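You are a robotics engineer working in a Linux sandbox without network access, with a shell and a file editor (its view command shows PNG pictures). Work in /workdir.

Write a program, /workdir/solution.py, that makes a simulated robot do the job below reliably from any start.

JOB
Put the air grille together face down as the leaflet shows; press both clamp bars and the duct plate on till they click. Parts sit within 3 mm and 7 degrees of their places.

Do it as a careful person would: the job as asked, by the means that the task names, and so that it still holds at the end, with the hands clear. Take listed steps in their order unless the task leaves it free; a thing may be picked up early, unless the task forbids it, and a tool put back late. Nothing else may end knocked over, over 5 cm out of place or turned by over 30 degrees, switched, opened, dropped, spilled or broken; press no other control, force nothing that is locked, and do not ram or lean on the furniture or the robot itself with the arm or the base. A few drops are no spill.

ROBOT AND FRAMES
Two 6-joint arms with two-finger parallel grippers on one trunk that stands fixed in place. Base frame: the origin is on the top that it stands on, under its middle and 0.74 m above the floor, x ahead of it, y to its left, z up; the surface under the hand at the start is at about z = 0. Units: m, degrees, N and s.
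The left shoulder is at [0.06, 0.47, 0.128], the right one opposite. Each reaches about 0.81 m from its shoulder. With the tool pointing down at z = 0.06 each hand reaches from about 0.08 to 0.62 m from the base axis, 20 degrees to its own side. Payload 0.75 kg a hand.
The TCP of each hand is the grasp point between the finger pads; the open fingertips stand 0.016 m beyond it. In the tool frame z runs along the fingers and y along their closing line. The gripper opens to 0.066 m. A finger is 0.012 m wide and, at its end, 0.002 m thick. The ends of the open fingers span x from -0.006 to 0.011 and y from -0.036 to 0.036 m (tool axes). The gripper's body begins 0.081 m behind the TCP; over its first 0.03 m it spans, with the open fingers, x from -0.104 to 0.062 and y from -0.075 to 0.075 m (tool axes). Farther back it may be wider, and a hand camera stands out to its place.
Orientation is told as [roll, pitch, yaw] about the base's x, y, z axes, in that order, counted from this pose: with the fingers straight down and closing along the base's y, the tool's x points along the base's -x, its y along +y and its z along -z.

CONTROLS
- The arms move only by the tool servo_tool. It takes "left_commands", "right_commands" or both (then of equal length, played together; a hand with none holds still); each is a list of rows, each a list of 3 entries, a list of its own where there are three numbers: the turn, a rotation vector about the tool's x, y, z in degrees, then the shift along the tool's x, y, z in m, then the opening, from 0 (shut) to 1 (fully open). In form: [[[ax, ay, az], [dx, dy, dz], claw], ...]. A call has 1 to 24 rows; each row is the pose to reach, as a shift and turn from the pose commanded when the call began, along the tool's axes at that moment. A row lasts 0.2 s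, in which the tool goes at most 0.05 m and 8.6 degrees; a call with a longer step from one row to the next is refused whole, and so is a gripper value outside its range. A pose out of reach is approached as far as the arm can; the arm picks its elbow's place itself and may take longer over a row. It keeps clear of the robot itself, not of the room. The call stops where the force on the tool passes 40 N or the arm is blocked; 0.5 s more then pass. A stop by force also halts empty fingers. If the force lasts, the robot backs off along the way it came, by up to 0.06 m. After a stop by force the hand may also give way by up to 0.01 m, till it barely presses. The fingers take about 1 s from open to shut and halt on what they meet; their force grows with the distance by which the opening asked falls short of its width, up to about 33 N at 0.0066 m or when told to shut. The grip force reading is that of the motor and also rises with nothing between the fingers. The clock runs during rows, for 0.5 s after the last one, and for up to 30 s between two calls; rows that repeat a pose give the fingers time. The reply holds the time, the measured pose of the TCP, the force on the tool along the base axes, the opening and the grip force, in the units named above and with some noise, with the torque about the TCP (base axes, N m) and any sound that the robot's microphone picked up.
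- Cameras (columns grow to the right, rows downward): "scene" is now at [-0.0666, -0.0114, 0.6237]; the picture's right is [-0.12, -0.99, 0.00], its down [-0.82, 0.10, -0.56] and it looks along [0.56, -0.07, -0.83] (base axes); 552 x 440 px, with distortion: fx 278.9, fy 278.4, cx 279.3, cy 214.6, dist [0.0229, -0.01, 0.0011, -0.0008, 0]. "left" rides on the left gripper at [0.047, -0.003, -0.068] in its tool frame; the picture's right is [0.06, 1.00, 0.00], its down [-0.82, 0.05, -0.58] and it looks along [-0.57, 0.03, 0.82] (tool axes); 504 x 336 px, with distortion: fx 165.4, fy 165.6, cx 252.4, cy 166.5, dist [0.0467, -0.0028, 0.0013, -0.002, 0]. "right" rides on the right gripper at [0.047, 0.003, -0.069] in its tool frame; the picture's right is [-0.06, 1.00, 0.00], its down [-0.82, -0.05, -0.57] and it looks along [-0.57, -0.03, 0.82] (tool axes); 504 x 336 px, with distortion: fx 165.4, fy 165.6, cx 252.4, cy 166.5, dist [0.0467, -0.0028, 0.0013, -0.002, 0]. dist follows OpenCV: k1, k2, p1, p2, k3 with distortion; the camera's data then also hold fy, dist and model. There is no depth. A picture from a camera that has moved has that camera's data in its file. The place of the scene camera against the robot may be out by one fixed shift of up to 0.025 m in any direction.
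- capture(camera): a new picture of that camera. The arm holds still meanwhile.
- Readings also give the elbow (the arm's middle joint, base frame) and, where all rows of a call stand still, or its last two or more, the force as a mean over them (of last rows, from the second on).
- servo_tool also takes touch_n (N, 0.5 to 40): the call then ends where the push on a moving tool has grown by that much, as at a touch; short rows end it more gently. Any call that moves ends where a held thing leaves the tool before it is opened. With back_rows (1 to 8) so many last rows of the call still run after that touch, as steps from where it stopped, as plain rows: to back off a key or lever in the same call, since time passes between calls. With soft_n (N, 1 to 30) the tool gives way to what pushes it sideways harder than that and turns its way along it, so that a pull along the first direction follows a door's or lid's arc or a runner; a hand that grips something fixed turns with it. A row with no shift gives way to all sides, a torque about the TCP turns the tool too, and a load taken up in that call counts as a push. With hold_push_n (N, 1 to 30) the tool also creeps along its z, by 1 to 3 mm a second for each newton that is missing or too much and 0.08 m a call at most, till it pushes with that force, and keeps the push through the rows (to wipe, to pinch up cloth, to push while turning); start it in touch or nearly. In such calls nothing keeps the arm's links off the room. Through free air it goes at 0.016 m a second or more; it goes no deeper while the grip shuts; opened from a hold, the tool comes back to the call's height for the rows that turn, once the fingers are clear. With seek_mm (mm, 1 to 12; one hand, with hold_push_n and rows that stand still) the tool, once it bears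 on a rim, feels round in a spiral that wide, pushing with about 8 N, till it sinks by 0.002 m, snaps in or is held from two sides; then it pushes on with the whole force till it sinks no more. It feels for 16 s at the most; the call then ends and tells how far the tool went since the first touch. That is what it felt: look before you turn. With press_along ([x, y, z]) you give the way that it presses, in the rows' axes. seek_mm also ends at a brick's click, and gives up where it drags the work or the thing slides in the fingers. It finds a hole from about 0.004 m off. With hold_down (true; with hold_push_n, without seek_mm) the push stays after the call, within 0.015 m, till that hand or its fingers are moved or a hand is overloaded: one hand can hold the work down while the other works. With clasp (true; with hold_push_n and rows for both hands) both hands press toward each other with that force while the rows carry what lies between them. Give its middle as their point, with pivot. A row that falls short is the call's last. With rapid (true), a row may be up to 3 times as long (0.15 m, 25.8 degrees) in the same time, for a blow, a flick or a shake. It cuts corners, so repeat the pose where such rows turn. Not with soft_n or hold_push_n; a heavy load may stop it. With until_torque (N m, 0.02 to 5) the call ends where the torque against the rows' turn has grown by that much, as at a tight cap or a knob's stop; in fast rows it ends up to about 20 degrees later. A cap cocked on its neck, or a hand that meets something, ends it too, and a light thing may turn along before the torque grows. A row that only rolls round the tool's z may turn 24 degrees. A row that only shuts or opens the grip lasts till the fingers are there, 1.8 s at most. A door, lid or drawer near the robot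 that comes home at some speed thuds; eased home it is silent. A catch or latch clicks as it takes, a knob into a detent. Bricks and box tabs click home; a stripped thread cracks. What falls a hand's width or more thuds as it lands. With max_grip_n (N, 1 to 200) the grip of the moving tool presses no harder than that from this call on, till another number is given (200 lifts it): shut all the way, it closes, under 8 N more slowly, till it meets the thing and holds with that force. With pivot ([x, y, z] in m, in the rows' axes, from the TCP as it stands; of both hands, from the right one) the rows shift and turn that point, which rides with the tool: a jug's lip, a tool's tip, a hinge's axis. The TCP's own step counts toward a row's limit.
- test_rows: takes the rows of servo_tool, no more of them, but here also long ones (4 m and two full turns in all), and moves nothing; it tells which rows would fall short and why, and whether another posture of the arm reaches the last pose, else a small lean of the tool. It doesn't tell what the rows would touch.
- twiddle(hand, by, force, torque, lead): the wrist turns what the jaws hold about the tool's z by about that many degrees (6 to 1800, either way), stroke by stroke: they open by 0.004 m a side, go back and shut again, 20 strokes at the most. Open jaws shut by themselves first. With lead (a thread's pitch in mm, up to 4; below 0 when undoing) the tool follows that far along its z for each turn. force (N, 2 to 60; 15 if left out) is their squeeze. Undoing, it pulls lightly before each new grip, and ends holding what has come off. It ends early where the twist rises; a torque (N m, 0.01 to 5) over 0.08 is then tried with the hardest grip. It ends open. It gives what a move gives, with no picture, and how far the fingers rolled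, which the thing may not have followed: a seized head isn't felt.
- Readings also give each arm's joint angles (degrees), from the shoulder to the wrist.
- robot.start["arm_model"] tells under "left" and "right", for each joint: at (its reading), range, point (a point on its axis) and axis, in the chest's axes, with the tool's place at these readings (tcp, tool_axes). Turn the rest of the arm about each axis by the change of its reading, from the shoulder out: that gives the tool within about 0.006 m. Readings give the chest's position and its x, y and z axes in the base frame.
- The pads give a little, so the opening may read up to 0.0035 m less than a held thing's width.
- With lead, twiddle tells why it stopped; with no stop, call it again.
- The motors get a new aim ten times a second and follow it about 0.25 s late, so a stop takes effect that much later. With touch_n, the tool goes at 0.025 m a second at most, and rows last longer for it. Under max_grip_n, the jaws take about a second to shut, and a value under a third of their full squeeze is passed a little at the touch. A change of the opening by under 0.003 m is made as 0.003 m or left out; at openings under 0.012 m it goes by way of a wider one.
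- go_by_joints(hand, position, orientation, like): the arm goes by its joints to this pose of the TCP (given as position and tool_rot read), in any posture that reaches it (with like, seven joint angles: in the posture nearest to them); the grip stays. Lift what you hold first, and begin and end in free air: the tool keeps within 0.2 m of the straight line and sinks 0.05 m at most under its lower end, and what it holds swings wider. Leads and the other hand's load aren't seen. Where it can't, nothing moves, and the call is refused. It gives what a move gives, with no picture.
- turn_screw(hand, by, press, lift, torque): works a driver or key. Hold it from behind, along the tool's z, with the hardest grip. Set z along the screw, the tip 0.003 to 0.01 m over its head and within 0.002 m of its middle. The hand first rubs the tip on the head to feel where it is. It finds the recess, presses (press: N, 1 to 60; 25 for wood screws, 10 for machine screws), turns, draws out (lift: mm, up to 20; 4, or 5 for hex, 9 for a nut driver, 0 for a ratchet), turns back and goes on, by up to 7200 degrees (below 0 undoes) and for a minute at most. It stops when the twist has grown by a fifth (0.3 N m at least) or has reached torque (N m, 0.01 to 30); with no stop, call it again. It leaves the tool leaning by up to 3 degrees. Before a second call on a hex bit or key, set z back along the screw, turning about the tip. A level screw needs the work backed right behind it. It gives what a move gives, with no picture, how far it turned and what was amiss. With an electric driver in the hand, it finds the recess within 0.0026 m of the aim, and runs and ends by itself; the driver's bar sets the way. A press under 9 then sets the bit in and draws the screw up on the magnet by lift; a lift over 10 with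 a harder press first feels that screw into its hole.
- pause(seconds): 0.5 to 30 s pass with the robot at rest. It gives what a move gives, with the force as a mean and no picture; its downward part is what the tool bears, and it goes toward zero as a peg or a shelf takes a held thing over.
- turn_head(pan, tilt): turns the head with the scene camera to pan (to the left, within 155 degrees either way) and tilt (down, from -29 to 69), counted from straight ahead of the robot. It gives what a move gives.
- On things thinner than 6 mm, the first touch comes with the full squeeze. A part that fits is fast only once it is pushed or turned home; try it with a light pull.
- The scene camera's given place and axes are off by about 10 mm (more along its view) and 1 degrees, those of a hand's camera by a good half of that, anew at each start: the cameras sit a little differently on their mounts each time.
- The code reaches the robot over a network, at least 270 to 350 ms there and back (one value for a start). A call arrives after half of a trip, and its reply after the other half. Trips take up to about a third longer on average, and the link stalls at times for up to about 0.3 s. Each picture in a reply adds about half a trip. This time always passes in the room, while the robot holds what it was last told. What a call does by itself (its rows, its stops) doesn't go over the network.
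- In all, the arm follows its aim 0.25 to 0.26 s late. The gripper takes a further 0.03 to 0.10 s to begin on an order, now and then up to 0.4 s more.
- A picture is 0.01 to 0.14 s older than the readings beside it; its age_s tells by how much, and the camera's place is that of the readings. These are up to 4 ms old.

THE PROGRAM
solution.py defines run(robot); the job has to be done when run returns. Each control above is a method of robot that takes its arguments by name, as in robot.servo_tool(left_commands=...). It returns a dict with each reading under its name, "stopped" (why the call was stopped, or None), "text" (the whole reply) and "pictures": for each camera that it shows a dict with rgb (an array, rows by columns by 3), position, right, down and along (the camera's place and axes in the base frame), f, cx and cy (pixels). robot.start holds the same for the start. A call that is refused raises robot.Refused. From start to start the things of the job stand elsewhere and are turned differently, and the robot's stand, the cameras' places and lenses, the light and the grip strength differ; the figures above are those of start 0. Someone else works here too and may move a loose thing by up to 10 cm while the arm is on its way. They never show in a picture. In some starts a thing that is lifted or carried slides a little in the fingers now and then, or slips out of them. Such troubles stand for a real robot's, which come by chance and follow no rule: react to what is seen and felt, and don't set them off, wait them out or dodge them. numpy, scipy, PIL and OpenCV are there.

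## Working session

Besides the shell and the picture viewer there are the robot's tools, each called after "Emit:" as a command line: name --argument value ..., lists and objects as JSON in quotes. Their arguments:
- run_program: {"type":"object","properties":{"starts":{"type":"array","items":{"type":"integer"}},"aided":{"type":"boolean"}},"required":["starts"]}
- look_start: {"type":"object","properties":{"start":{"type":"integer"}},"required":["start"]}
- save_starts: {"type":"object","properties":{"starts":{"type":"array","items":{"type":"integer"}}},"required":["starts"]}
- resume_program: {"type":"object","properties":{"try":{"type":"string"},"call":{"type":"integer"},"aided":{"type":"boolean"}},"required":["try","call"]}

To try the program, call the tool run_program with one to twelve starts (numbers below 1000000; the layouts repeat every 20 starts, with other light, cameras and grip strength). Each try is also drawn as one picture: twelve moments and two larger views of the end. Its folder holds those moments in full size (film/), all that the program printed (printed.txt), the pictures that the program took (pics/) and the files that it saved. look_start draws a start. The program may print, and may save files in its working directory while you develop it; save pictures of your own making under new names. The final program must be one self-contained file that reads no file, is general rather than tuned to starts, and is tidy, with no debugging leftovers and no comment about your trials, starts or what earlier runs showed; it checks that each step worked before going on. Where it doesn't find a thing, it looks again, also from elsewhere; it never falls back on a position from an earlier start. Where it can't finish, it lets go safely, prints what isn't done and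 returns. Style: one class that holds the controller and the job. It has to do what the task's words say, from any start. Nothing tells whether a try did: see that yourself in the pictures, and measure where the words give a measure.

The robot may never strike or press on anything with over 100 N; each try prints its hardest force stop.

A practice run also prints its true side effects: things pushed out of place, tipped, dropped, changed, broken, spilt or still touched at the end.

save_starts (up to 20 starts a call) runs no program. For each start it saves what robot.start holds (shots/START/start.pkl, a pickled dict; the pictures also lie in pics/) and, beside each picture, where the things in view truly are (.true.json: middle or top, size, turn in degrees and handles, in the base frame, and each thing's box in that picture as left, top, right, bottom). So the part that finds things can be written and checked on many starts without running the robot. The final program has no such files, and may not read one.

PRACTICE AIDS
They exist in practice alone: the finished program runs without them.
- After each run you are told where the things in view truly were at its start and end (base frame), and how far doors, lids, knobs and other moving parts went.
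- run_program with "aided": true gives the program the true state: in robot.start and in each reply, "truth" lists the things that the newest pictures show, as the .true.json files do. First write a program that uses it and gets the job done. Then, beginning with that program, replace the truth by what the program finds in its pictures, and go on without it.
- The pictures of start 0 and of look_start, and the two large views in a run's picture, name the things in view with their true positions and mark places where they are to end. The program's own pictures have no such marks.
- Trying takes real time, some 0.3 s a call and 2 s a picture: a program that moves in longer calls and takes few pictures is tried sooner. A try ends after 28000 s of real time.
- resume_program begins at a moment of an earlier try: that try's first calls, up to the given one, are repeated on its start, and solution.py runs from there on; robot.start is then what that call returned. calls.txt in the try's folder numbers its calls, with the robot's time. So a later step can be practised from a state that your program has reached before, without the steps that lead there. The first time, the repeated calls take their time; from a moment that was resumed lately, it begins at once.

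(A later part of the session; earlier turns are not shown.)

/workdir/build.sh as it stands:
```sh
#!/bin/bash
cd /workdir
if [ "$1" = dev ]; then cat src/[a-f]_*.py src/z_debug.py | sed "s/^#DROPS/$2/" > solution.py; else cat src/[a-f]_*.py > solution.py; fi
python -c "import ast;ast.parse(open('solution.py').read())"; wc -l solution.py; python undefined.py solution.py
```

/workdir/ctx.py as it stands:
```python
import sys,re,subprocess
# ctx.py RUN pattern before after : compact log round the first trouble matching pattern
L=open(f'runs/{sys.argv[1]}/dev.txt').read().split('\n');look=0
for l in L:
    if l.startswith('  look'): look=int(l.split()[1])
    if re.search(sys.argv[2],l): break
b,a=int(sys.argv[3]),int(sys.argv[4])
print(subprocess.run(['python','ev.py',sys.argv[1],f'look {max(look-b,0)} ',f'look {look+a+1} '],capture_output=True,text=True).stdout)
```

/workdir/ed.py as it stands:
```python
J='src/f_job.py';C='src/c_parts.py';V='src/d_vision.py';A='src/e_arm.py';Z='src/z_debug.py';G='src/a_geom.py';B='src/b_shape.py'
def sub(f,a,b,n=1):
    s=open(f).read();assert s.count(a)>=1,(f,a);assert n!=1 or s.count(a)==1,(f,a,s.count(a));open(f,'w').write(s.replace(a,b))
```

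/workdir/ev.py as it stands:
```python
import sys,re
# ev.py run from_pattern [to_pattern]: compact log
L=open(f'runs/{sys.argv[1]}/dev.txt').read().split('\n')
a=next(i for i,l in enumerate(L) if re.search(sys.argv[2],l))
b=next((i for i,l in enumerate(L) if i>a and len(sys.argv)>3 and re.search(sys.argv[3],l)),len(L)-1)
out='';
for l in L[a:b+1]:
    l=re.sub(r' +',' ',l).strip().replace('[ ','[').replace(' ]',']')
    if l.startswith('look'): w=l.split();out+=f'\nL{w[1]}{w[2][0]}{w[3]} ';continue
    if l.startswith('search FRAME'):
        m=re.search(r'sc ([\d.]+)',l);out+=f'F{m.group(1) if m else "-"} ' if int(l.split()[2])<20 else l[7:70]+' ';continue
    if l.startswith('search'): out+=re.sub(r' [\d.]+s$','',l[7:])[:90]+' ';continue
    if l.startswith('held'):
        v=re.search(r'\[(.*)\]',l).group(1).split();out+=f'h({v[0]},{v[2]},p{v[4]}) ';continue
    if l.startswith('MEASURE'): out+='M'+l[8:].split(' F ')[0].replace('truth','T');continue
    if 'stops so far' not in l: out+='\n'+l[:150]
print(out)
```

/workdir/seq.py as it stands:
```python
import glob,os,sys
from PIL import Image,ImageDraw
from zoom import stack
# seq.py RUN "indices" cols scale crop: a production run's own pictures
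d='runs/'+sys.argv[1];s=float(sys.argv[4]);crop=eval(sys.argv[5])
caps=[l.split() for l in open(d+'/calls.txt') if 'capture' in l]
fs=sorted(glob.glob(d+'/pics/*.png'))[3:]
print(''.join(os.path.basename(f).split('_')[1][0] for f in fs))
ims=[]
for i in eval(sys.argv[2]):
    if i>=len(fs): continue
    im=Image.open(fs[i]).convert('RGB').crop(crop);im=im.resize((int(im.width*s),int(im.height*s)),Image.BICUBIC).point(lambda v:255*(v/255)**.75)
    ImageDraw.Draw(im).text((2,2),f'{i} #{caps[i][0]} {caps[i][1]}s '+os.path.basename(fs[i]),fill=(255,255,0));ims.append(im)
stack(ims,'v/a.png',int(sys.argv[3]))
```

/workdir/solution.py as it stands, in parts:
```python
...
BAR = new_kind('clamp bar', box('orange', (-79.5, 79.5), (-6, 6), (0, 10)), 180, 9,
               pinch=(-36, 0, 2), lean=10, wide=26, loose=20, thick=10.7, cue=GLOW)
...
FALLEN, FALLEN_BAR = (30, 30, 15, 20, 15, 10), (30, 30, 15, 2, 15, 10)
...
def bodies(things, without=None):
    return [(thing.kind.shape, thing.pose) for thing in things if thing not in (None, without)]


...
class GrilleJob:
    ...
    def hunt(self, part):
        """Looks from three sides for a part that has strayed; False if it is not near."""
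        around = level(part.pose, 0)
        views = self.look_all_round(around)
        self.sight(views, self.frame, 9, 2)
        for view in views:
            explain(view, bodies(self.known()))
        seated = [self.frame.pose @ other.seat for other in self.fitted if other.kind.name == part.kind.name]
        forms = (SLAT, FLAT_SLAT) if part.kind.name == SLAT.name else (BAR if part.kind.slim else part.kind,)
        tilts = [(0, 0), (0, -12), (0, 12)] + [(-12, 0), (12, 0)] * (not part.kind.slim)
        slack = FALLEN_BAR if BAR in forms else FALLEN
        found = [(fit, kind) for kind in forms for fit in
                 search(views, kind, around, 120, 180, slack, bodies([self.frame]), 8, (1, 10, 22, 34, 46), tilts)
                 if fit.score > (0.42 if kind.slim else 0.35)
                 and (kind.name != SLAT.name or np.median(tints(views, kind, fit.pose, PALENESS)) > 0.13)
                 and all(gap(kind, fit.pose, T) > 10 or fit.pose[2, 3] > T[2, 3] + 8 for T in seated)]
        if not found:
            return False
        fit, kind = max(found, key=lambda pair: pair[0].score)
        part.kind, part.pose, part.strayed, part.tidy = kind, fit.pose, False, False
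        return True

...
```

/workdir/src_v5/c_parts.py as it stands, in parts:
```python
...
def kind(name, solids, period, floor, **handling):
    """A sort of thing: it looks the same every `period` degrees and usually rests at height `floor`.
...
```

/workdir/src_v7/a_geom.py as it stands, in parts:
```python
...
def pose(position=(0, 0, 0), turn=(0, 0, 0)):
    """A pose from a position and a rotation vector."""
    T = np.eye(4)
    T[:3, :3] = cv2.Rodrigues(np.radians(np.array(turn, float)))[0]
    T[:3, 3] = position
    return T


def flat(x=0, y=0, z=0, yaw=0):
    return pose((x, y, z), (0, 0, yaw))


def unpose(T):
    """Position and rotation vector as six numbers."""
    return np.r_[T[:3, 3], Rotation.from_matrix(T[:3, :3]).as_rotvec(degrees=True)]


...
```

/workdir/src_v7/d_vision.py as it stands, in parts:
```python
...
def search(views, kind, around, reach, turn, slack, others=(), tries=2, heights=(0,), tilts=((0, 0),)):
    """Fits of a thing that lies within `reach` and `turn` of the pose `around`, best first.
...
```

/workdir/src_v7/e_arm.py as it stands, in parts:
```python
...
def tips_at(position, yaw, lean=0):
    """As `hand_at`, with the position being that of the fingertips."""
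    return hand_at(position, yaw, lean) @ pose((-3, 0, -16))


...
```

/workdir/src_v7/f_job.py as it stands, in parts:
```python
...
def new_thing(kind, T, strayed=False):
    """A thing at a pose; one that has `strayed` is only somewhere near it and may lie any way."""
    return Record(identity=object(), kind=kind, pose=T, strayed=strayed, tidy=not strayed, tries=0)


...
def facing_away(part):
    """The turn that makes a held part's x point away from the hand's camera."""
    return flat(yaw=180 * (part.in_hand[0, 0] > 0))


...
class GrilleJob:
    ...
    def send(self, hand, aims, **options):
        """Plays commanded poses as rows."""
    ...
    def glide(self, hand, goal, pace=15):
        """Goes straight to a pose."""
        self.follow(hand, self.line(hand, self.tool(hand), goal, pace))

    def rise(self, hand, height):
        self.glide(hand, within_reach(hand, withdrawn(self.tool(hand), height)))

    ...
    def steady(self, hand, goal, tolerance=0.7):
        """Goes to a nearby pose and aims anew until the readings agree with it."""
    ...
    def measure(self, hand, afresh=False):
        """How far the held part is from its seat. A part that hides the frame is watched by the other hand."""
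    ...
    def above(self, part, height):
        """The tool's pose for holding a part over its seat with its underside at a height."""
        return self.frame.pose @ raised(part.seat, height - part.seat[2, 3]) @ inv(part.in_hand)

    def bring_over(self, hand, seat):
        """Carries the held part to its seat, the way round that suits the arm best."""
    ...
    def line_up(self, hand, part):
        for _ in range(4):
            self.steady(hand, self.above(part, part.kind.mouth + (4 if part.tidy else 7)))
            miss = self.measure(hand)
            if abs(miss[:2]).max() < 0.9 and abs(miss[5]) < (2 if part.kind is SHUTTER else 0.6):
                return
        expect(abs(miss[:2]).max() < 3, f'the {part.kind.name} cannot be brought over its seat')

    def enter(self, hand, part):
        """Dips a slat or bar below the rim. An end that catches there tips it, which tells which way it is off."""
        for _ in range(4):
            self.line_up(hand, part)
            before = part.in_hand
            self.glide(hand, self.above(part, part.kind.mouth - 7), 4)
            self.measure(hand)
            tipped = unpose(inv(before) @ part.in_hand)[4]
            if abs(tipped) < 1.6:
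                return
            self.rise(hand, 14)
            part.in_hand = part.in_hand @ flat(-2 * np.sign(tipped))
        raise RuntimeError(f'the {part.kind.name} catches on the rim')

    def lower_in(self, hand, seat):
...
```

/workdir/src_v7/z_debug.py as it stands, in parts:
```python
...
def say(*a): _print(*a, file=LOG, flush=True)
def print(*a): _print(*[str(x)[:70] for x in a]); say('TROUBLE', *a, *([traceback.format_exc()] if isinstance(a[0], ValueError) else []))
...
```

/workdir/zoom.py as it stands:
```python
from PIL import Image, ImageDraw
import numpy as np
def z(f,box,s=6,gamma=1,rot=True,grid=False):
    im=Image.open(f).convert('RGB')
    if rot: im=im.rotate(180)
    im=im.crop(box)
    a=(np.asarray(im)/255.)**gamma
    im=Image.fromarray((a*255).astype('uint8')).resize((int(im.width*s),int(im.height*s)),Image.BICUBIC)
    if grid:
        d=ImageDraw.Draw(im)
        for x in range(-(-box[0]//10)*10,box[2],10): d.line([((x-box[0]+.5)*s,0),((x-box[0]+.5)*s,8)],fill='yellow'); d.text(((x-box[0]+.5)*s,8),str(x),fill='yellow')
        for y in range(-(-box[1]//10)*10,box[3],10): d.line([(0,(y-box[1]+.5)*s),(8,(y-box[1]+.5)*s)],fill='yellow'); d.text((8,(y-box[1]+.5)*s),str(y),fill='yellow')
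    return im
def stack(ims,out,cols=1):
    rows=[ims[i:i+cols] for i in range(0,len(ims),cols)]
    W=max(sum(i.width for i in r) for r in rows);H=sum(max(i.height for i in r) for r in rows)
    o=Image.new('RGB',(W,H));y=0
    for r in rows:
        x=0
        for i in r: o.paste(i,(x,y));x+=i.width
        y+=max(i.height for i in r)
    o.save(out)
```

View /workdir/v/a.png

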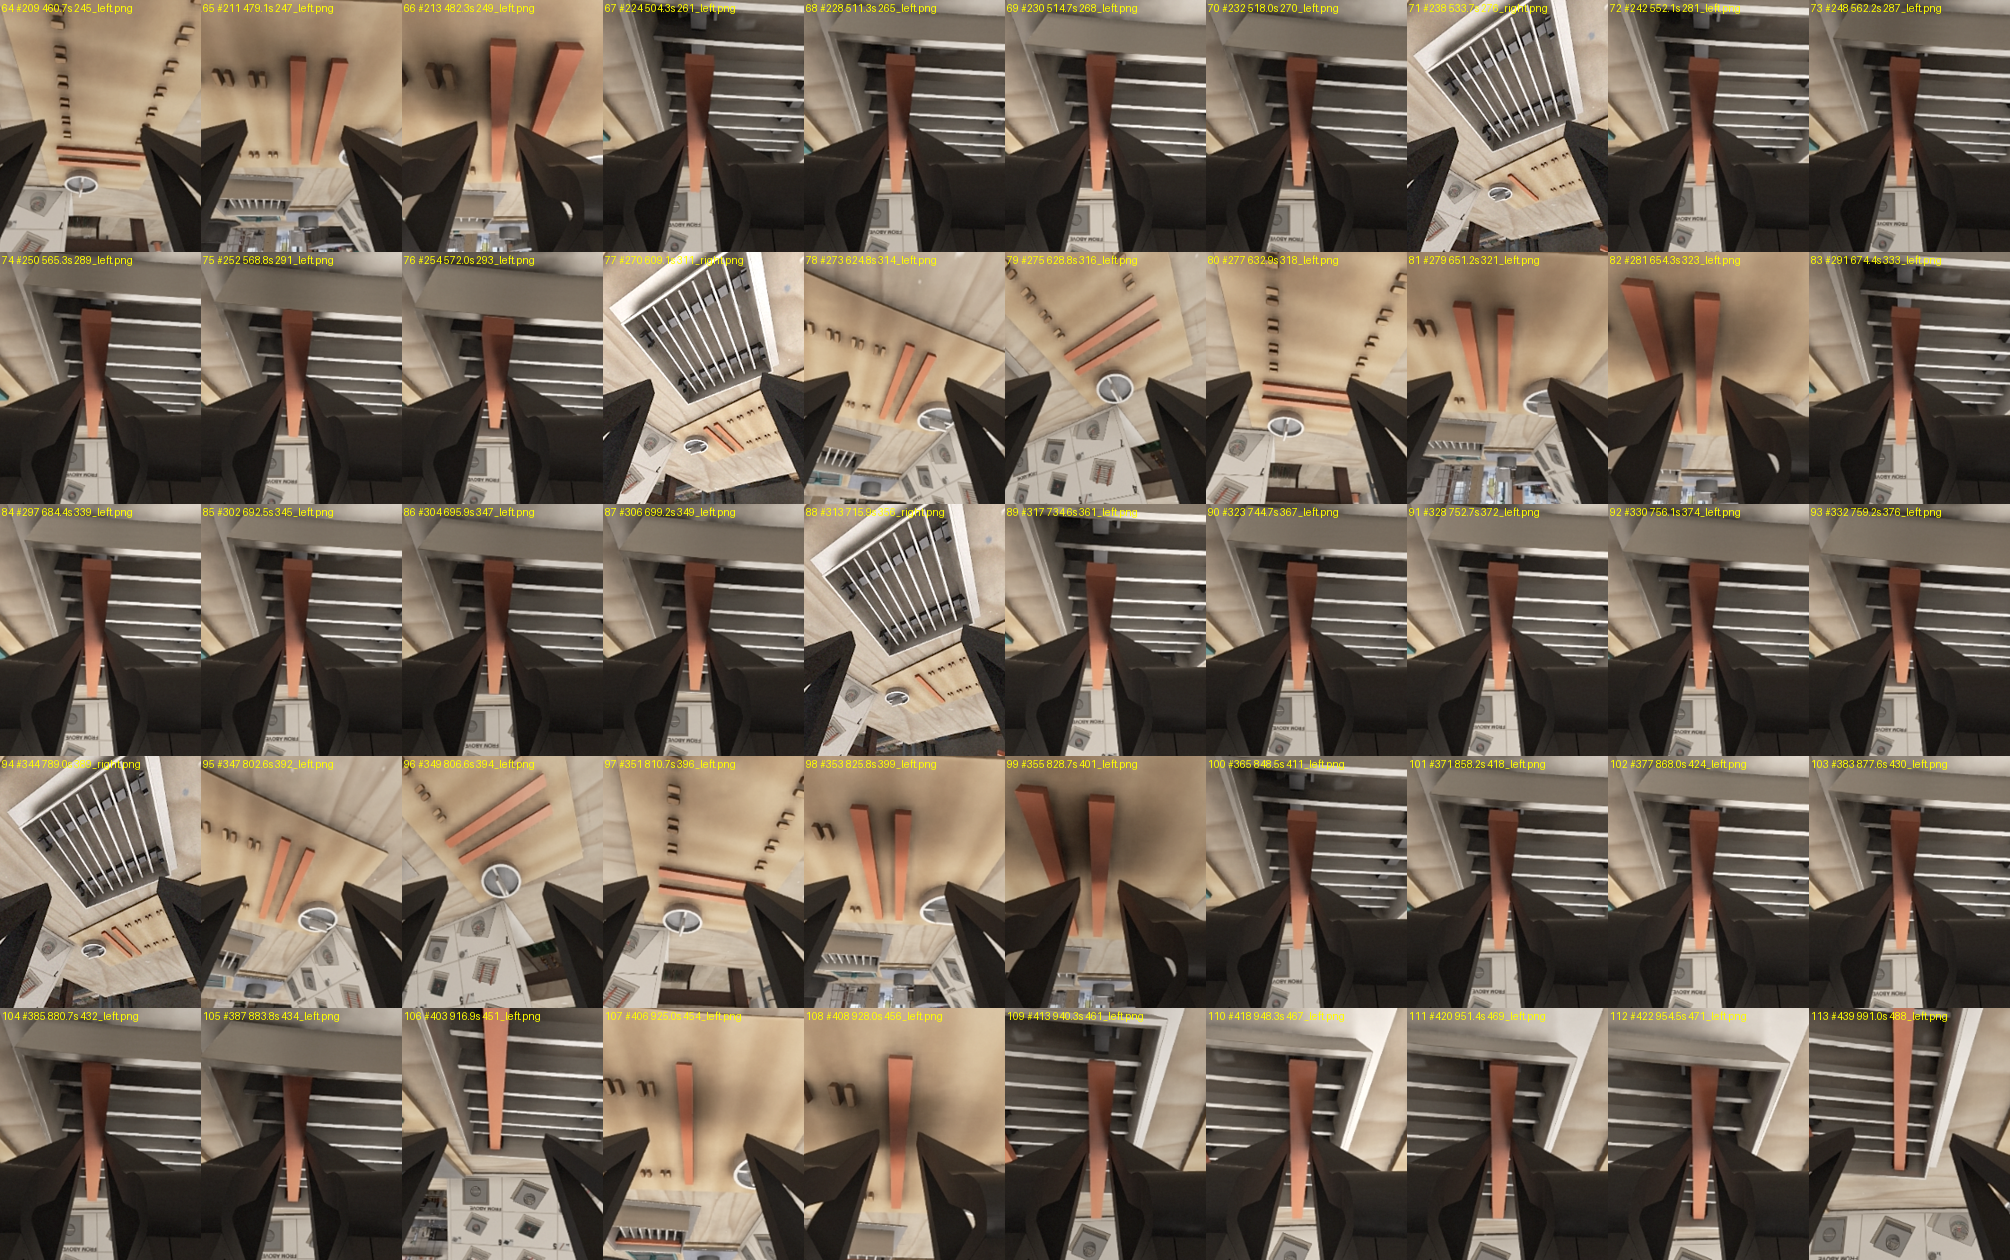

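```bash
cd /workdir && cp solution.py solution_v7_prod.py && python - <<'E'
from ed import *
sub(J,"""        slack = FALLEN_BAR if BAR in forms else FALLEN
""","""        slack, heights = FALLEN_BAR if BAR in forms else FALLEN, (1, *range(10, part.kind.mouth + 3, 12))
""")
sub(J,"bodies([self.frame]), 8, (1, 10, 22, 34, 46), tilts)","bodies([self.frame]), 8, heights, tilts)")
E
./build.sh dev; cat src/z_debug.py | cut -c1-220 | sed -n 1,125p
```

```text
1569 solution.py
undefined []
no attr [] unused methods [] unused globals [] long []


# ---- development only
import pickle, time, traceback, os
np.set_printoptions(precision=1, suppress=True, linewidth=200)
LOG = open('dev.txt', 'w'); SHOTS = []; NSHOT = [0]; T0 = time.time(); SHOTFILE = open('shots.pk', 'wb')
def tilt_of(T): return np.degrees(np.arccos(np.clip(T[2, 2], -1, 1)))
DROPS = {}; MODE = ''
#DROPS
_print = print
def say(*a): _print(*a, file=LOG, flush=True)
def print(*a): _print(*[str(x)[:70] for x in a]); say('TROUBLE', *a, *([traceback.format_exc()] if isinstance(a[0], ValueError) else []))
_search = search
def flush(keep=0):
    while len(SHOTS) > keep: pickle.dump(SHOTS.pop(0), SHOTFILE); SHOTFILE.flush()
def NAME(shape): return next((n for n, k in globals().items() if isinstance(k, Record) and getattr(k, 'shape', None) is shape), 'FRAME')
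def search(views, kind, around, reach, turn, slack, others=(), *a, **k):
    t = time.process_time(); fs = _search(views, kind, around, reach, turn, slack, others, *a, **k)
    for view in views:
        if hasattr(view, 'fits'): view.fits += [(NAME(kind.shape), f.pose, f.score, around) for f in fs[:1 if reach < 100 else 3]]
    say('   search', NAME(kind.shape), reach, ' ; '.join(f'sc {f.score:.2f} d {unpose(inv(around) @ f.pose)}' for f in fs[:1]), [round(float(f.score), 2) for f in fs[1:3]], f'{time.process_time() - t:.1f}s')
    return fs
class Spy:
    def __init__(s, robot): s.r = robot; s.start = robot.start; s.Refused = robot.Refused; s.n = 0; s.truth = None
    def __getattr__(s, name):
        def call(**k):
            r = getattr(s.r, name)(**k); s.n += 1
            if r.get('truth'): s.truth = r['truth']
            extra = [l for l in r['text'].split('\n') if not re.match(r'(time|left_|right_|chest|head pan|left joints|right joints|.*stops so far)', l)]
            if name != 'capture' and (extra or r['stopped']): say(f'  #{s.n} {name} !!', extra or r['stopped'], {a: b for a, b in k.items() if a.endswith('_n')})
            return r
        return call
class Debug(GrilleJob):
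    def look(s, camera):
        flush(3)
        raw = {}
        r0 = s.robot
        class Tap:
            def capture(_, camera): raw.update(r0.capture(camera=camera)); return raw
        s.robot = Tap()
        try: v = super().look(camera)
        finally: s.robot = r0
        v.fits = []
        SHOTS.append(dict(call=r0.n, cam=camera, pic=raw['pictures'][camera], camera=v.camera, fits=v.fits, truth=raw.get('truth'),
                          frame=s.frame and s.frame.pose, fitted=[(NAME(q.kind.shape), q.seat) for q in s.fitted], loose=[(NAME(q.kind.shape), q.pose, q.strayed) for q in s.loose],
                          held={h: (NAME(a.held.kind.shape), a.held.in_hand) for h, a in s.arms.items() if a.held},
                          tools={h: s.tool(h) for h in SIDE}, mounts={h: a.mount for h, a in s.arms.items()}, widths={h: a.width for h, a in s.arms.items()}))
        say(f'  look {NSHOT[0]} {camera} #{r0.n} t={s.reply["time"]} real={time.time()-T0:.0f}'); NSHOT[0] += 1
        return v
    def tr(s, name, near):
        L = [t for t in s.robot.truth or [] if t['name'].endswith(name)]
        if L:
            t = min(L, key=lambda t: norm(np.array(t['centre']) * 1000 - near[:3, 3] - (0, 0, 8)))
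            return flat(*np.array(t['centre'][:2]) * 1000, t['centre'][2] * 1000 - t['size'][2] * 500, t['yaw'] + 90 * ('bar' in name)), t['tilt']
    def sight_held(s, view, p, afresh):
        a = p.pose
        try: super().sight_held(view, p, afresh)
        finally: view.fits.append((NAME(p.kind.shape), p.pose, 1, a)); say('   held d', unpose(inv(a) @ p.pose))
    def rel(s, p):
        a, b = s.tr('frame', s.frame.pose), s.tr(p.kind.name, p.pose)
        if a and b:
            F = a[0] @ flat(yaw=180 * round((yaw_of(s.frame.pose) - yaw_of(a[0])) / 180)); u = unpose(inv(p.seat) @ inv(F) @ b[0]); return f'truth {u[:3]} yaw {wrap(u[5], p.kind.period):.0f} tilt {b[1]}'
    def measure(s, hand, afresh=False):
        m = super().measure(hand, afresh)
        say('   MEASURE', m, s.rel(s.arms[hand].held), 'F', s.reply[hand + '_wrist_force'])
        return m
    def confirm(s, views):
        p = s.placed; r = super().confirm(views); say('   CHECK', p.kind.name, s.off_seat(p), s.rel(p), r); return r
    def calibrate(s, hand, thing):
        r = super().calibrate(hand, thing); say('offsets', hand, s.arms[hand].offsets, r); return r
    def grasp(s, hand, thing, grip, *a, **k):
        say('PLAN', hand, NAME(thing.kind.shape), len(s.fitted), 'lean', round(180 - tilt_of(grip)), 'at', unpose(thing.pose), 'tidy', thing.tidy)
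        return super().grasp(hand, thing, grip, *a, **k)
    def grip(s, hand, opening):
        try: super().grip(hand, opening)
        finally: say(f'  grip {hand} {opening} -> {s.arms[hand].width:.1f} #{s.robot.n}', s.reply[hand + '_finger_force'])
    def press(s, hand, *a, **k):
        A = s.tool(hand); r = super().press(hand, *a, **k); say('  pressed', s.tool(hand)[:3, 3] - A[:3, 3], s.reply[hand + '_wrist_force']); return r
    def hunt(s, part):
        r = GrilleJob.hunt(s, part); c = apply(part.pose, (0, 0, part.kind.top / 2))
        L = [t for t in s.robot.truth or [] if t['name'].endswith(part.kind.name)]
        t = L and min(L, key=lambda t: norm(np.array(t['centre']) * 1000 - c))
        say('>> HUNT', r, NAME(part.kind.shape), c, f'yaw {yaw_of(part.pose):.0f} tilt {tilt_of(part.pose):.0f}', t and f"truth {np.array(t['centre']) * 1000} yaw {t['yaw']} tilt {t['tilt']}")
        return r
    def drop(s, hand, seat):
        """open the fingers somewhere on the way to the seat"""
        p = s.arms[hand].held; rng = np.random.default_rng(int(abs(s.robot.start['left_position'][0]) * 1e4) + len(s.fitted) + s.robot.n)
        p.seat = min((seat @ flat(yaw=y) for y in range(0, 360, p.kind.period)), key=lambda S: s.strain(hand, within_reach(hand, s.frame.pose @ raised(S, 50) @ inv(p.in_hand))) if 1 else 0)
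        goal = within_reach(hand, s.above(p, p.kind.mouth + 25)); start = s.tool(hand); start[2, 3] = goal[2, 3]
        u = rng.uniform(0.15, 1); J = s.joints_for(hand, within_reach(hand, start)) * (1 - u) + u * s.joints_for(hand, goal)
        s.park(OTHER[hand]); s.travel(hand, tool_pose(hand, J), goal[2, 3]); say('DROP', round(u, 2), unpose(p.pose))
        s.arms[hand].opening = p.kind.thick + 12; s.arms[hand].held = None
        s.send(hand, [s.arms[hand].aim] * 3); s.loose.insert(0, new_thing(p.kind, p.pose, strayed=True)); s.rise(hand, 40)
    def bring_over(s, hand, seat):
        if DROPS.get(len(s.fitted)):
            DROPS[len(s.fitted)] -= 1; s.drop(hand, seat); raise RuntimeError('dropped on purpose')
        return super().bring_over(hand, seat)
    def collect(s):
        s.stand_clear(); s.get_bearings(); k = int(abs(s.robot.start['left_position'][0]) * 1e4) % 4
        for kind, seat in STEPS[:k]: s.persist(partial(s.fit, kind, seat), 2)
        for kind, seat in STEPS[k:k + 3] + STEPS[7:8] + STEPS[9:11]:
            try:
                strays = [p for p in s.loose if p.strayed]; s.loose = [p for p in s.loose if not p.strayed]
                hand = s.pick(kind, seat); s.drop(hand, seat); lead = s.loose[0]
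                say('VIEWS', NSHOT[0], NAME(kind.shape)); s.look_all_round(level(lead.pose, 0))
            except RuntimeError as t:
                print(t); s.free_hands(True)
for _n in ('hand_over', 'put_back', 'free_hands', 'find_frame'):
    def _wrap(n):
        def f(s, *a, **k):
            say('>>', n, [x if isinstance(x, (str, bool)) else getattr(getattr(x, 'kind', x), 'name', '') for x in a], k, f'#{s.robot.n}')
            return getattr(GrilleJob, n)(s, *a, **k)
        return f
    setattr(Debug, _n, _wrap(_n))
def run(robot):
    try: job = Debug(Spy(robot)); job.collect() if MODE == 'collect' else job.run()
    except Exception:
        say(traceback.format_exc()); print(traceback.format_exc().splitlines()[-1][:200])
    finally:
        flush()
```

Emit:
run_program --starts '[318,319,311]' --aided true

```text
start 318: the program ran to its end; ended at 813 s after 371 calls; force stops 0; side effects: none; picture: runs/033_start318/film.png
truly, at the start (base frame, m): grille frame middle [0.329, -0.045, 0.022], turned -98.0 degrees; grille slat middle [0.225, 0.22, 0.019], turned -90.0 degrees; grille slat middle [0.253, 0.22, 0.019], turned -90.0 degrees; grille slat middle [0.281, 0.22, 0.019], turned -90.0 degrees; grille slat middle [0.309, 0.22, 0.019], turned -90.0 degrees; grille slat middle [0.337, 0.22, 0.019], turned -90.0 degrees; grille slat middle [0.365, 0.22, 0.019], turned -90.0 degrees; grille slat middle [0.393, 0.22, 0.019], turned -90.0 degrees; filter cassette middle [0.292, -0.297, 0.021], turned -90.0 degrees; draught shutter middle [0.524, 0.186, 0.028], turned -5.0 degrees; clamp bar middle [0.427, 0.22, 0.014], turned 0.0 degrees; clamp bar middle [0.459, 0.22, 0.014], turned 0.0 degrees; duct plate middle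 [0.487, -0.296, 0.032], turned -90.0 degrees; grille slat board middle [0.38, 0.22, 0.009], turned -90.0 degrees; grille filter board middle [0.392, -0.297, 0.005], turned -90.0 degrees; air grille leaflet middle [0.677, -0.05, 0.133], turned -90.0 degrees
truly, at the end (base frame, m): grille frame middle [0.338, -0.047, 0.022], turned -98.0 degrees; draught shutter middle [0.339, -0.046, 0.079], turned -97.0 degrees; duct plate middle [0.338, -0.047, 0.059], turned -98.0 degrees; grille filter board middle [0.392, -0.297, 0.005], turned -90.0 degrees; grille slat board middle [0.381, 0.22, 0.009], turned -90.0 degrees
The grille is assembled.

start 319: the program ran to its end; ended at 882 s after 396 calls; force stops 0; side effects: none; picture: runs/033_start319/film.png
truly, at the start (base frame, m): grille frame middle [0.376, 0.025, 0.022], turned 174.0 degrees; grille slat middle [0.223, 0.3, 0.019], turned -89.0 degrees; grille slat middle [0.251, 0.301, 0.019], turned -89.0 degrees; grille slat middle [0.279, 0.301, 0.019], turned -89.0 degrees; grille slat middle [0.307, 0.301, 0.019], turned -89.0 degrees; grille slat middle [0.335, 0.302, 0.019], turned -89.0 degrees; grille slat middle [0.363, 0.302, 0.019], turned -89.0 degrees; grille slat middle [0.391, 0.303, 0.019], turned -89.0 degrees; filter cassette middle [0.233, -0.239, 0.021], turned 114.0 degrees; draught shutter middle [0.515, 0.305, 0.028], turned -89.0 degrees; clamp bar middle [0.425, 0.303, 0.014], turned 1.0 degrees; clamp bar middle [0.457, 0.304, 0.014], turned 1.0 degrees; duct plate middle [0.49, -0.316, 0.032], turned -110.0 degrees; grille slat board middle [0.378, 0.303, 0.009], turned -89.0 degrees; grille filter board middle [0.39, -0.225, 0.005], turned -90.0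 degrees; air grille leaflet middle [0.676, 0.02, 0.133], turned -90.0 degrees
truly, at the end (base frame, m): grille frame middle [0.381, 0.02, 0.022], turned 175.0 degrees; draught shutter middle [0.382, 0.02, 0.079], turned -5.0 degrees; duct plate middle [0.381, 0.02, 0.059], turned -95.0 degrees; grille slat board middle [0.378, 0.303, 0.009], turned -89.0 degrees; grille filter board middle [0.39, -0.225, 0.005], turned -90.0 degrees
stopped in row 3 (left hand): the held thing left the tool; the comman
The grille is assembled.

start 311: the program ran to its end; ended at 815 s after 394 calls; force stops 0; side effects: none; picture: runs/033_start311/film.png
truly, at the start (base frame, m): grille frame middle [0.33, 0.011, 0.022], turned -92.0 degrees; grille slat middle [0.22, 0.27, 0.019], turned -90.0 degrees; grille slat middle [0.248, 0.27, 0.019], turned -90.0 degrees; grille slat middle [0.276, 0.27, 0.019], turned -90.0 degrees; grille slat middle [0.304, 0.269, 0.019], turned -90.0 degrees; grille slat middle [0.332, 0.269, 0.019], turned -90.0 degrees; grille slat middle [0.36, 0.269, 0.019], turned -90.0 degrees; grille slat middle [0.388, 0.269, 0.019], turned -90.0 degrees; filter cassette middle [0.222, -0.303, 0.021], turned -97.0 degrees; draught shutter middle [0.564, 0.34, 0.026], turned -174.0 degrees; clamp bar middle [0.422, 0.269, 0.014], turned 0.0 degrees; clamp bar middle [0.454, 0.269, 0.014], turned 0.0 degrees; duct plate middle [0.487, -0.274, 0.032], turned -90.0 degrees; grille slat board middle [0.375, 0.269, 0.009], turned -90.0 degrees; grille filter board middle [0.392, -0.274, 0.005], turned -90.0 degrees; air grille leaflet middle [0.679, -0.03, 0.133], turned -90.0 degrees
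truly, at the end (base frame, m): grille frame middle [0.337, 0.009, 0.022], turned -92.0 degrees; draught shutter middle [0.337, 0.011, 0.079], turned 89.0 degrees; duct plate middle [0.337, 0.009, 0.059], turned -92.0 degrees; grille slat board middle [0.374, 0.269, 0.009], turned -90.0 degrees; grille filter board middle [0.392, -0.274, 0.005], turned -90.0 degrees
The grille is assembled.
```

```bash
cd /workdir && wc -l solution.py solution_v7_prod.py && diff -r src src_v7; python chk.py 033; python ctx.py 033_start318 "PLAN left BAR" 2 14 | cut -c1-170 | head -44
```

```text
  1569 solution.py
  1448 solution_v7_prod.py
  3017 total
diff -r src/f_job.py src_v7/f_job.py
306c306
<         slack, heights = FALLEN_BAR if BAR in forms else FALLEN, (1, *range(10, part.kind.mouth + 3, 12))
---
>         slack = FALLEN_BAR if BAR in forms else FALLEN
308c308
<                  search(views, kind, around, 120, 180, slack, bodies([self.frame]), 8, heights, tilts)
---
>                  search(views, kind, around, 120, 180, slack, bodies([self.frame]), 8, (1, 10, 22, 34, 46), tilts)
033_start311 slat7 1.4/0/0 bar2 0.7/0/0 cas1 0.0/1/0 pl1 0.0/0/0 sh1 2.1/1/0 snaps 3 pops 0 thud 0 hunts 0 troubles 0 ['END 12 calls 394 time 815.1 rss 390']
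033_start318 slat7 1.0/0/0 bar2 0.5/0/0 cas1 0.0/0/0 pl1 0.0/0/0 sh1 1.5/1/0 snaps 3 pops 0 thud 0 hunts 1 troubles 0 ['END 12 calls 371 time 813.2 rss 399']
033_start319 slat7 1.3/0/0 bar2 1.0/0/0 cas1 0.0/0/0 pl1 0.0/0/0 sh1 1.1/0/0 snaps 3 pops 0 thud 0 hunts 1 troubles 1 ['END 12 calls 396 time 881.8 rss 380']

L56l#192 F0.72 h(-0.,0.,p-0.) M[-0.2 0.1 1. 0. -0. 0.3] T [-0.3 -0.5 2.] yaw 0 tilt 1
grip left 9 -> 9.6 #193 0.1
L57l#196 F0.79 SLAT 1 sc 0.95 d [0. 0.1 -0.1 0.5 0. -0.] [] 
CHECK slat [0. 0.1 -0.1 0.5 0. -0.] truth [0.7 -0.3 0.] yaw 0 tilt 0 True
L58l#198 BAR 20 sc 0.84 d [5.3 -15.9 -1.8 -0. -0.2 1.] [0.79] 
PLAN left BAR 7 lean 20 at [428.6 217.9 7.2 0. 0. -89.6] tidy True
L59l#200 BAR 6 sc 0.66 d [-0.4 0.3 0.4 0. -0.2 -0.1] [] 
grip left 0 -> 10.9 #206 33.1
L60l#210 F0.82 h(0.2,0.,p-0.) M[8.2 1.3 40.7 0.4 0.2 -0.2] T [6. 0.3 42.] yaw -1 tilt 1
L61l#213 F0.81 h(0.,0.2,p-0.3) M[-0.5 -0.3 22.2 -0.1 0. -0.2] T [-2.9 -0.9 24.] yaw 0 tilt 1
L62l#215 F0.78 h(0.,-0.,p-0.) M[0.9 0.7 12.5 -0. 0.2 0.1] T [-1.1 0.4 14.] yaw 0 tilt 1
L63l#217 F0.75 h(0.,0.,p0.) M[1. 1. 0.4 -0. 0.1 0.2] T [-0.1 0.5 1.] yaw 0 tilt 1
grip left 20 -> 19.8 #218 0.1
grip left 0 -> 10.9 #224 33.1
#228 servo_tool !! ['heard: snap'] {'hold_push_n': 22}
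pressed [2.5 -5. -1.9] [0.4, 1.2, 4.2]
grip left 20 -> 19.8 #230 0.1
L64l#234 F0.79 BAR 1 sc 0.82 d [-0.1 -0.8 0.3 0.1 0.4 -0.] [] 
CHECK clamp bar [-0.1 -0.8 0.3 0.1 0.4 -0.] truth [0. -0.5 0.] yaw 0 tilt 0 True
L65l#237 BAR 20 [] 
L66l#239 
L67l#241 
L68l#243 F0.73 BAR 120 sc 0.72 d [4.4 43.4 9.4 2.8 -0.2 1.5] [0.49, 0.44] 
>> HUNT True BAR [461.4 219.5 14.4] yaw -90 tilt 3 truth [460. 220. 14.] yaw 0.0 tilt 0
L69l#245 BAR 20 sc 0.78 d [1.4 -0.5 -3.4 -0. -0.1 0.2] [0.5] 
PLAN left BAR 8 lean 10 at [461.3 218.1 6. 2. -2.4 -89.5] tidy False
L70l#247 BAR 6 sc 0.77 d [-0.5 -0.2 1.7 -0. -0.1 -0.2] [] 
grip left 0 -> 10.9 #253 33.5
L71l#256 F0.78 h(0.3,0.2,p-0.2) M[11.5 -0.2 40.6 -0.3 -0.6 0.1] T [10.3 -1.1 43.] yaw -1 tilt 1
L72l#259 F0.74 h(0.,0.,p0.) M[-1. 0.6 26.9 0.3 -0.3 0.1] T [-2. 0.2 29.] yaw -1 tilt 1
L73l#261 
```

```bash
cd /workdir && cat > bias.py <<'E'
import glob,re,sys,numpy as np
# bias.py RUNS: truth minus measured for held slim parts at the rim (x>0: away from the camera)
rows=[]
for d in sorted(sum((glob.glob(f'runs/{a}*') for a in sys.argv[1:]),[])):
    cur=None
    for l in open(d+'/dev.txt'):
        m=re.match(r'PLAN (\w+) (\w+) (\d+) lean (\d+).*tidy (\w+)',l)
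        if m: cur=dict(run=d[5:],kind=m[2],n=int(m[3]),lean=int(m[4]),tidy=m[5]=='True',sign=None);continue
        m=re.search(r'MEASURE \[(.*?)\] truth \[(.*?)\] yaw (\S+) tilt (\S+)',l)
        if m and cur and cur['kind'] in('SLAT','BAR'):
            M=np.array(m[1].split(),float);T=np.array(m[2].split(),float)
            if cur['sign'] is None: cur['sign']=np.sign(M[0]);continue
            z=M[2]+(4 if cur['kind']=='SLAT' else 24)
            if z>44 and z<54: rows.append({**cur,'e':(T-M[:3])*(cur['sign'],cur['sign'],1),'t':T[0]*cur['sign'],'tilt':float(m[4])})
for k in('SLAT','BAR'):
    for lean in(10,15,20,25):
        R=[r for r in rows if r['kind']==k and r['lean']==lean and r['tilt']<3]
        if R:
            E=np.array([r['e'] for r in R]);print(k,lean,len(R),'mean',E.mean(0).round(2),'sd',E.std(0).round(2),'x pct',np.percentile(E[:,0],[0,5,50,95,100]).round(1))
for run in sorted({r['run'] for r in rows}):
    f=lambda k:np.round(np.mean([r['e'] for r in rows if r['run']==run and r['kind']==k] or [[np.nan]*3],0),1)
    print(run,f('SLAT'),f('BAR'))
E
python bias.py 029 030 033
```

```text
SLAT 10 249 mean [-0.03  0.1  -0.5 ] sd [0.67 0.47 0.9 ] x pct [-1.9 -1.1  0.   1.   2.6]
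SLAT 15 2 mean [ 0.65  0.55 -1.1 ] sd [0.35 0.35 0.1 ] x pct [0.3 0.3 0.6 1.  1. ]
SLAT 20 3 mean [-0.53 -0.6  -0.9 ] sd [0.26 0.14 0.22] x pct [-0.9 -0.8 -0.4 -0.3 -0.3]
BAR 10 65 mean [-0.6 -0.1  0.6] sd [0.68 0.54 0.93] x pct [-2.3 -1.7 -0.7  0.7  0.7]
BAR 15 2 mean [-3.05 -0.25  2.9 ] sd [0.15 0.15 0.4 ] x pct [-3.2 -3.2 -3.1 -2.9 -2.9]
BAR 20 9 mean [-1.4  -0.1   1.22] sd [0.78 0.58 0.56] x pct [-2.4 -2.4 -1.3 -0.4 -0.3]
029_start200 [ 0.1 -0.2 -1. ] [-0.1  0.6 -0.4]
029_start201 [ 0.  -0.5 -0.9] [-0.2  0.1  0.4]
029_start202 [ 0.3 -0.  -1.5] [-0.1  0.1 -1.1]
029_start203 [ 0.5 -0.2 -1.4] [-0.8  0.4  1.1]
029_start204 [-0.  -0.1 -0.9] [-0.1  0.2 -0.3]
029_start205 [ 0.1  0.4 -0.2] [-0.3 -0.6  0.2]
029_start206 [-0.2 -0.1 -0.5] [-0.9  0.4  0.8]
029_start207 [-0.3  0.6 -0.5] [-1.1  0.4  1.2]
029_start208 [-0.   0.6 -0.4] [-0.9 -0.7  0.3]
029_start209 [ 0.5  0.3 -0.7] [-0.8  0.3  0.4]
030_start210 [ 1.2  0.4 -3.6] [-0.  -0.2 -0.3]
030_start211 [-0.2  0.3 -0.7] [-1.  -0.2  0.5]
030_start212 [ 0.5  0.1 -0.8] [-0.8 -0.2  1.1]
030_start213 [-0.1  0.  -0.2] [-0.7 -0.5  0.8]
030_start214 [-0.5  0.2  0.3] [-0.6  0.   1.4]
030_start215 [-0.1  0.5 -1.1] [-0.5  0.5  0.3]
030_start216 [-0.1  0.1  0.1] [-0.6 -0.9  0.2]
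030_start217 [ 0.1 -0.1 -0.8] [-0.9  0.4  0.3]
030_start218 [0.1 0.  0.2] [-0.8 -0.2  1.2]
030_start219 [-1.1 -0.3  0.6] [-2.1  0.1  2.7]
030_start221 [-0.1  0.  -0.2] [-0.8 -0.1  0.8]
033_start311 [-0.2  0.1 -0.1] [-0.2 -0.4 -0.2]
033_start318 [-0.4  0.3  0.2] [-1.6 -0.7  1.9]
033_start319 [-0.5  0.2  0.5] [-2.2 -0.4  2.4]
```

```bash
cd /workdir && python - <<'E'
import glob,re,numpy as np
R={'SLAT':[],'BAR':[]}
for d in sorted(glob.glob('runs/029*')+glob.glob('runs/030*')+glob.glob('runs/033*')):
    cur=None
    for l in open(d+'/dev.txt'):
        m=re.match(r'PLAN (\w+) (\w+)',l)
        if m: cur=m[2];continue
        m=re.search(r'MEASURE \[(.*?)\] truth \[(.*?)\] yaw (\S+) tilt (\S+)',l)
        if m and cur in R:
            M=np.array(m[1].split(),float);T=np.array(m[2].split(),float);s=4 if cur=='SLAT' else 24
            if 29<M[2]+s<44.5: R[cur].append((M[2]+s,T[2]+s,abs(M[4]),d[5:]))
for k,v in R.items():
    z=np.array([a[0] for a in v if a[2]<1.6]);print(k,len(z),np.percentile(z,[0,5,25,50,75,90,95,100]).round(1))
    print('  high or tipped',[(round(a[0],1),a[1],a[2],a[3]) for a in v if a[0]>39.5 or a[2]>=1.6])
E
```

```text
SLAT 171 [31.4 34.2 35.  35.7 36.3 36.7 37.2 43.4]
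  high or tipped [(np.float64(40.2), np.float64(39.0), np.float64(3.9), '029_start202'), (np.float64(39.3), np.float64(38.0), np.float64(2.8), '029_start202'), (np.float64(40.3), np.float64(37.0), np.float64(3.2), '029_start203'), (np.float64(34.4), np.float64(32.0), np.float64(2.2), '029_start204'), (np.float64(38.9), np.float64(37.0), np.float64(3.3), '029_start204'), (np.float64(40.0), np.float64(32.0), np.float64(4.2), '030_start210'), (np.float64(40.0), np.float64(32.0), np.float64(5.1), '030_start210'), (np.float64(40.0), np.float64(33.0), np.float64(3.0), '030_start210'), (np.float64(40.7), np.float64(40.0), np.float64(2.7), '030_start215'), (np.float64(43.4), np.float64(43.0), np.float64(0.1), '030_start219')]
BAR 52 [32.3 33.7 35.3 35.9 36.8 37.2 37.4 38.7]
  high or tipped [(np.float64(38.8), np.float64(40.0), np.float64(1.8), '030_start212')]
```

```bash
cd /workdir && python - <<'E'
from ed import *
sub(J,'''    def enter(self, hand, part):
        """Dips a slat or bar below the rim. An end that catches there tips it, which tells which way it is off."""
        for _ in range(4):
            self.line_up(hand, part)
            before = part.in_hand
            self.glide(hand, self.above(part, part.kind.mouth - 7), 4)
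            self.measure(hand)
            tipped = unpose(inv(before) @ part.in_hand)[4]
            if abs(tipped) < 1.6:
                return
            self.rise(hand, 14)
            part.in_hand = part.in_hand @ flat(-2 * np.sign(tipped))
        raise RuntimeError(f'the {part.kind.name} catches on the rim')
''','''    def dip(self, hand, part):
        """Lowers a slat or bar until it is seen below the rim. Gives the way it tips if an end catches, else 0."""
        before = part.in_hand
        for depth in (7, 12, 17):
            self.glide(hand, self.above(part, part.kind.mouth - depth), 4)
            height = self.measure(hand)[2] + part.seat[2, 3]
            tipped = unpose(inv(before) @ part.in_hand)[4]
            if abs(tipped) > 1.6:
                return np.sign(tipped)
            if height < part.kind.mouth - 6:
                break
        return 0

    def enter(self, hand, part):
        """Works a slat or bar past the rim, moving it away from an end that catches there."""
        # The far end tips the part more readily, so it is the better side to err on.
        part.in_hand = part.in_hand @ flat(0.5 * np.sign(part.in_hand[0, 0]))
        for _ in range(4):
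            self.line_up(hand, part)
            way = self.dip(hand, part)
            if not way:
                return
            self.rise(hand, 14)
            part.in_hand = part.in_hand @ flat(-2 * way)
        raise RuntimeError(f'the {part.kind.name} catches on the rim')
''')
sub(Z,'''        return super().bring_over(hand, seat)
''','''        super().bring_over(hand, seat)
        p = s.arms[hand].held
        if MODE == 'inject' and len(s.fitted) not in DONE:
            DONE.add(len(s.fitted)); n = len(s.fitted)
            if n in (1, 4, 7, 8):
                e = {1: -3.5, 4: 3.5, 7: -3, 8: 3 if int(abs(s.robot.start['left_position'][0]) * 1e4) % 2 else -3}[n]
                t = facing_away(p); p.in_hand = p.in_hand @ t @ flat(-e) @ t; say('INJECT true offset away from camera', e)
            if n == 11:
                k = int(abs(s.robot.start['left_position'][0]) * 1e4) % 3
                s.steady(hand, pose(((0, 0, 0), (6, 0, 0), (12, 4, 0))[k]) @ s.above(p, 88)); say('DROP over collar', k)
                s.arms[hand].opening = p.kind.thick + 12; s.arms[hand].held = None
                s.send(hand, [s.arms[hand].aim] * 3); s.loose.insert(0, new_thing(p.kind, p.pose, strayed=True)); s.rise(hand, 40)
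                raise RuntimeError('dropped on purpose')
''')
sub(Z,"DROPS = {}; MODE = ''","DROPS = {}; MODE = ''; DONE = set()")
E
./build.sh dev "MODE = 'inject'"
python - <<'E'
# sign check: facing_away turns by 180 when in_hand[0,0]>0, so the part's +x then points to the camera
import numpy as np
exec(open('/workdir/solution_v7_prod.py').read())
for yaw in (0,180):
    grip=flat(yaw=yaw)@tips_at(BAR.pinch,0,10);ih=inv(grip)
    new=ih@flat(0.5*np.sign(ih[0,0]))
    tool=inv(new)           # tool pose when the part is believed to be at the origin
    true=tool@ih; away=-tool[:3,0]
    print(yaw,'true offset away from the camera',(true[:3,3]@away).round(2))
E
```

```text
1593 solution.py
undefined []
no attr [] unused methods [] unused globals [] long []
0 true offset away from the camera 0.49
180 true offset away from the camera 0.49
```

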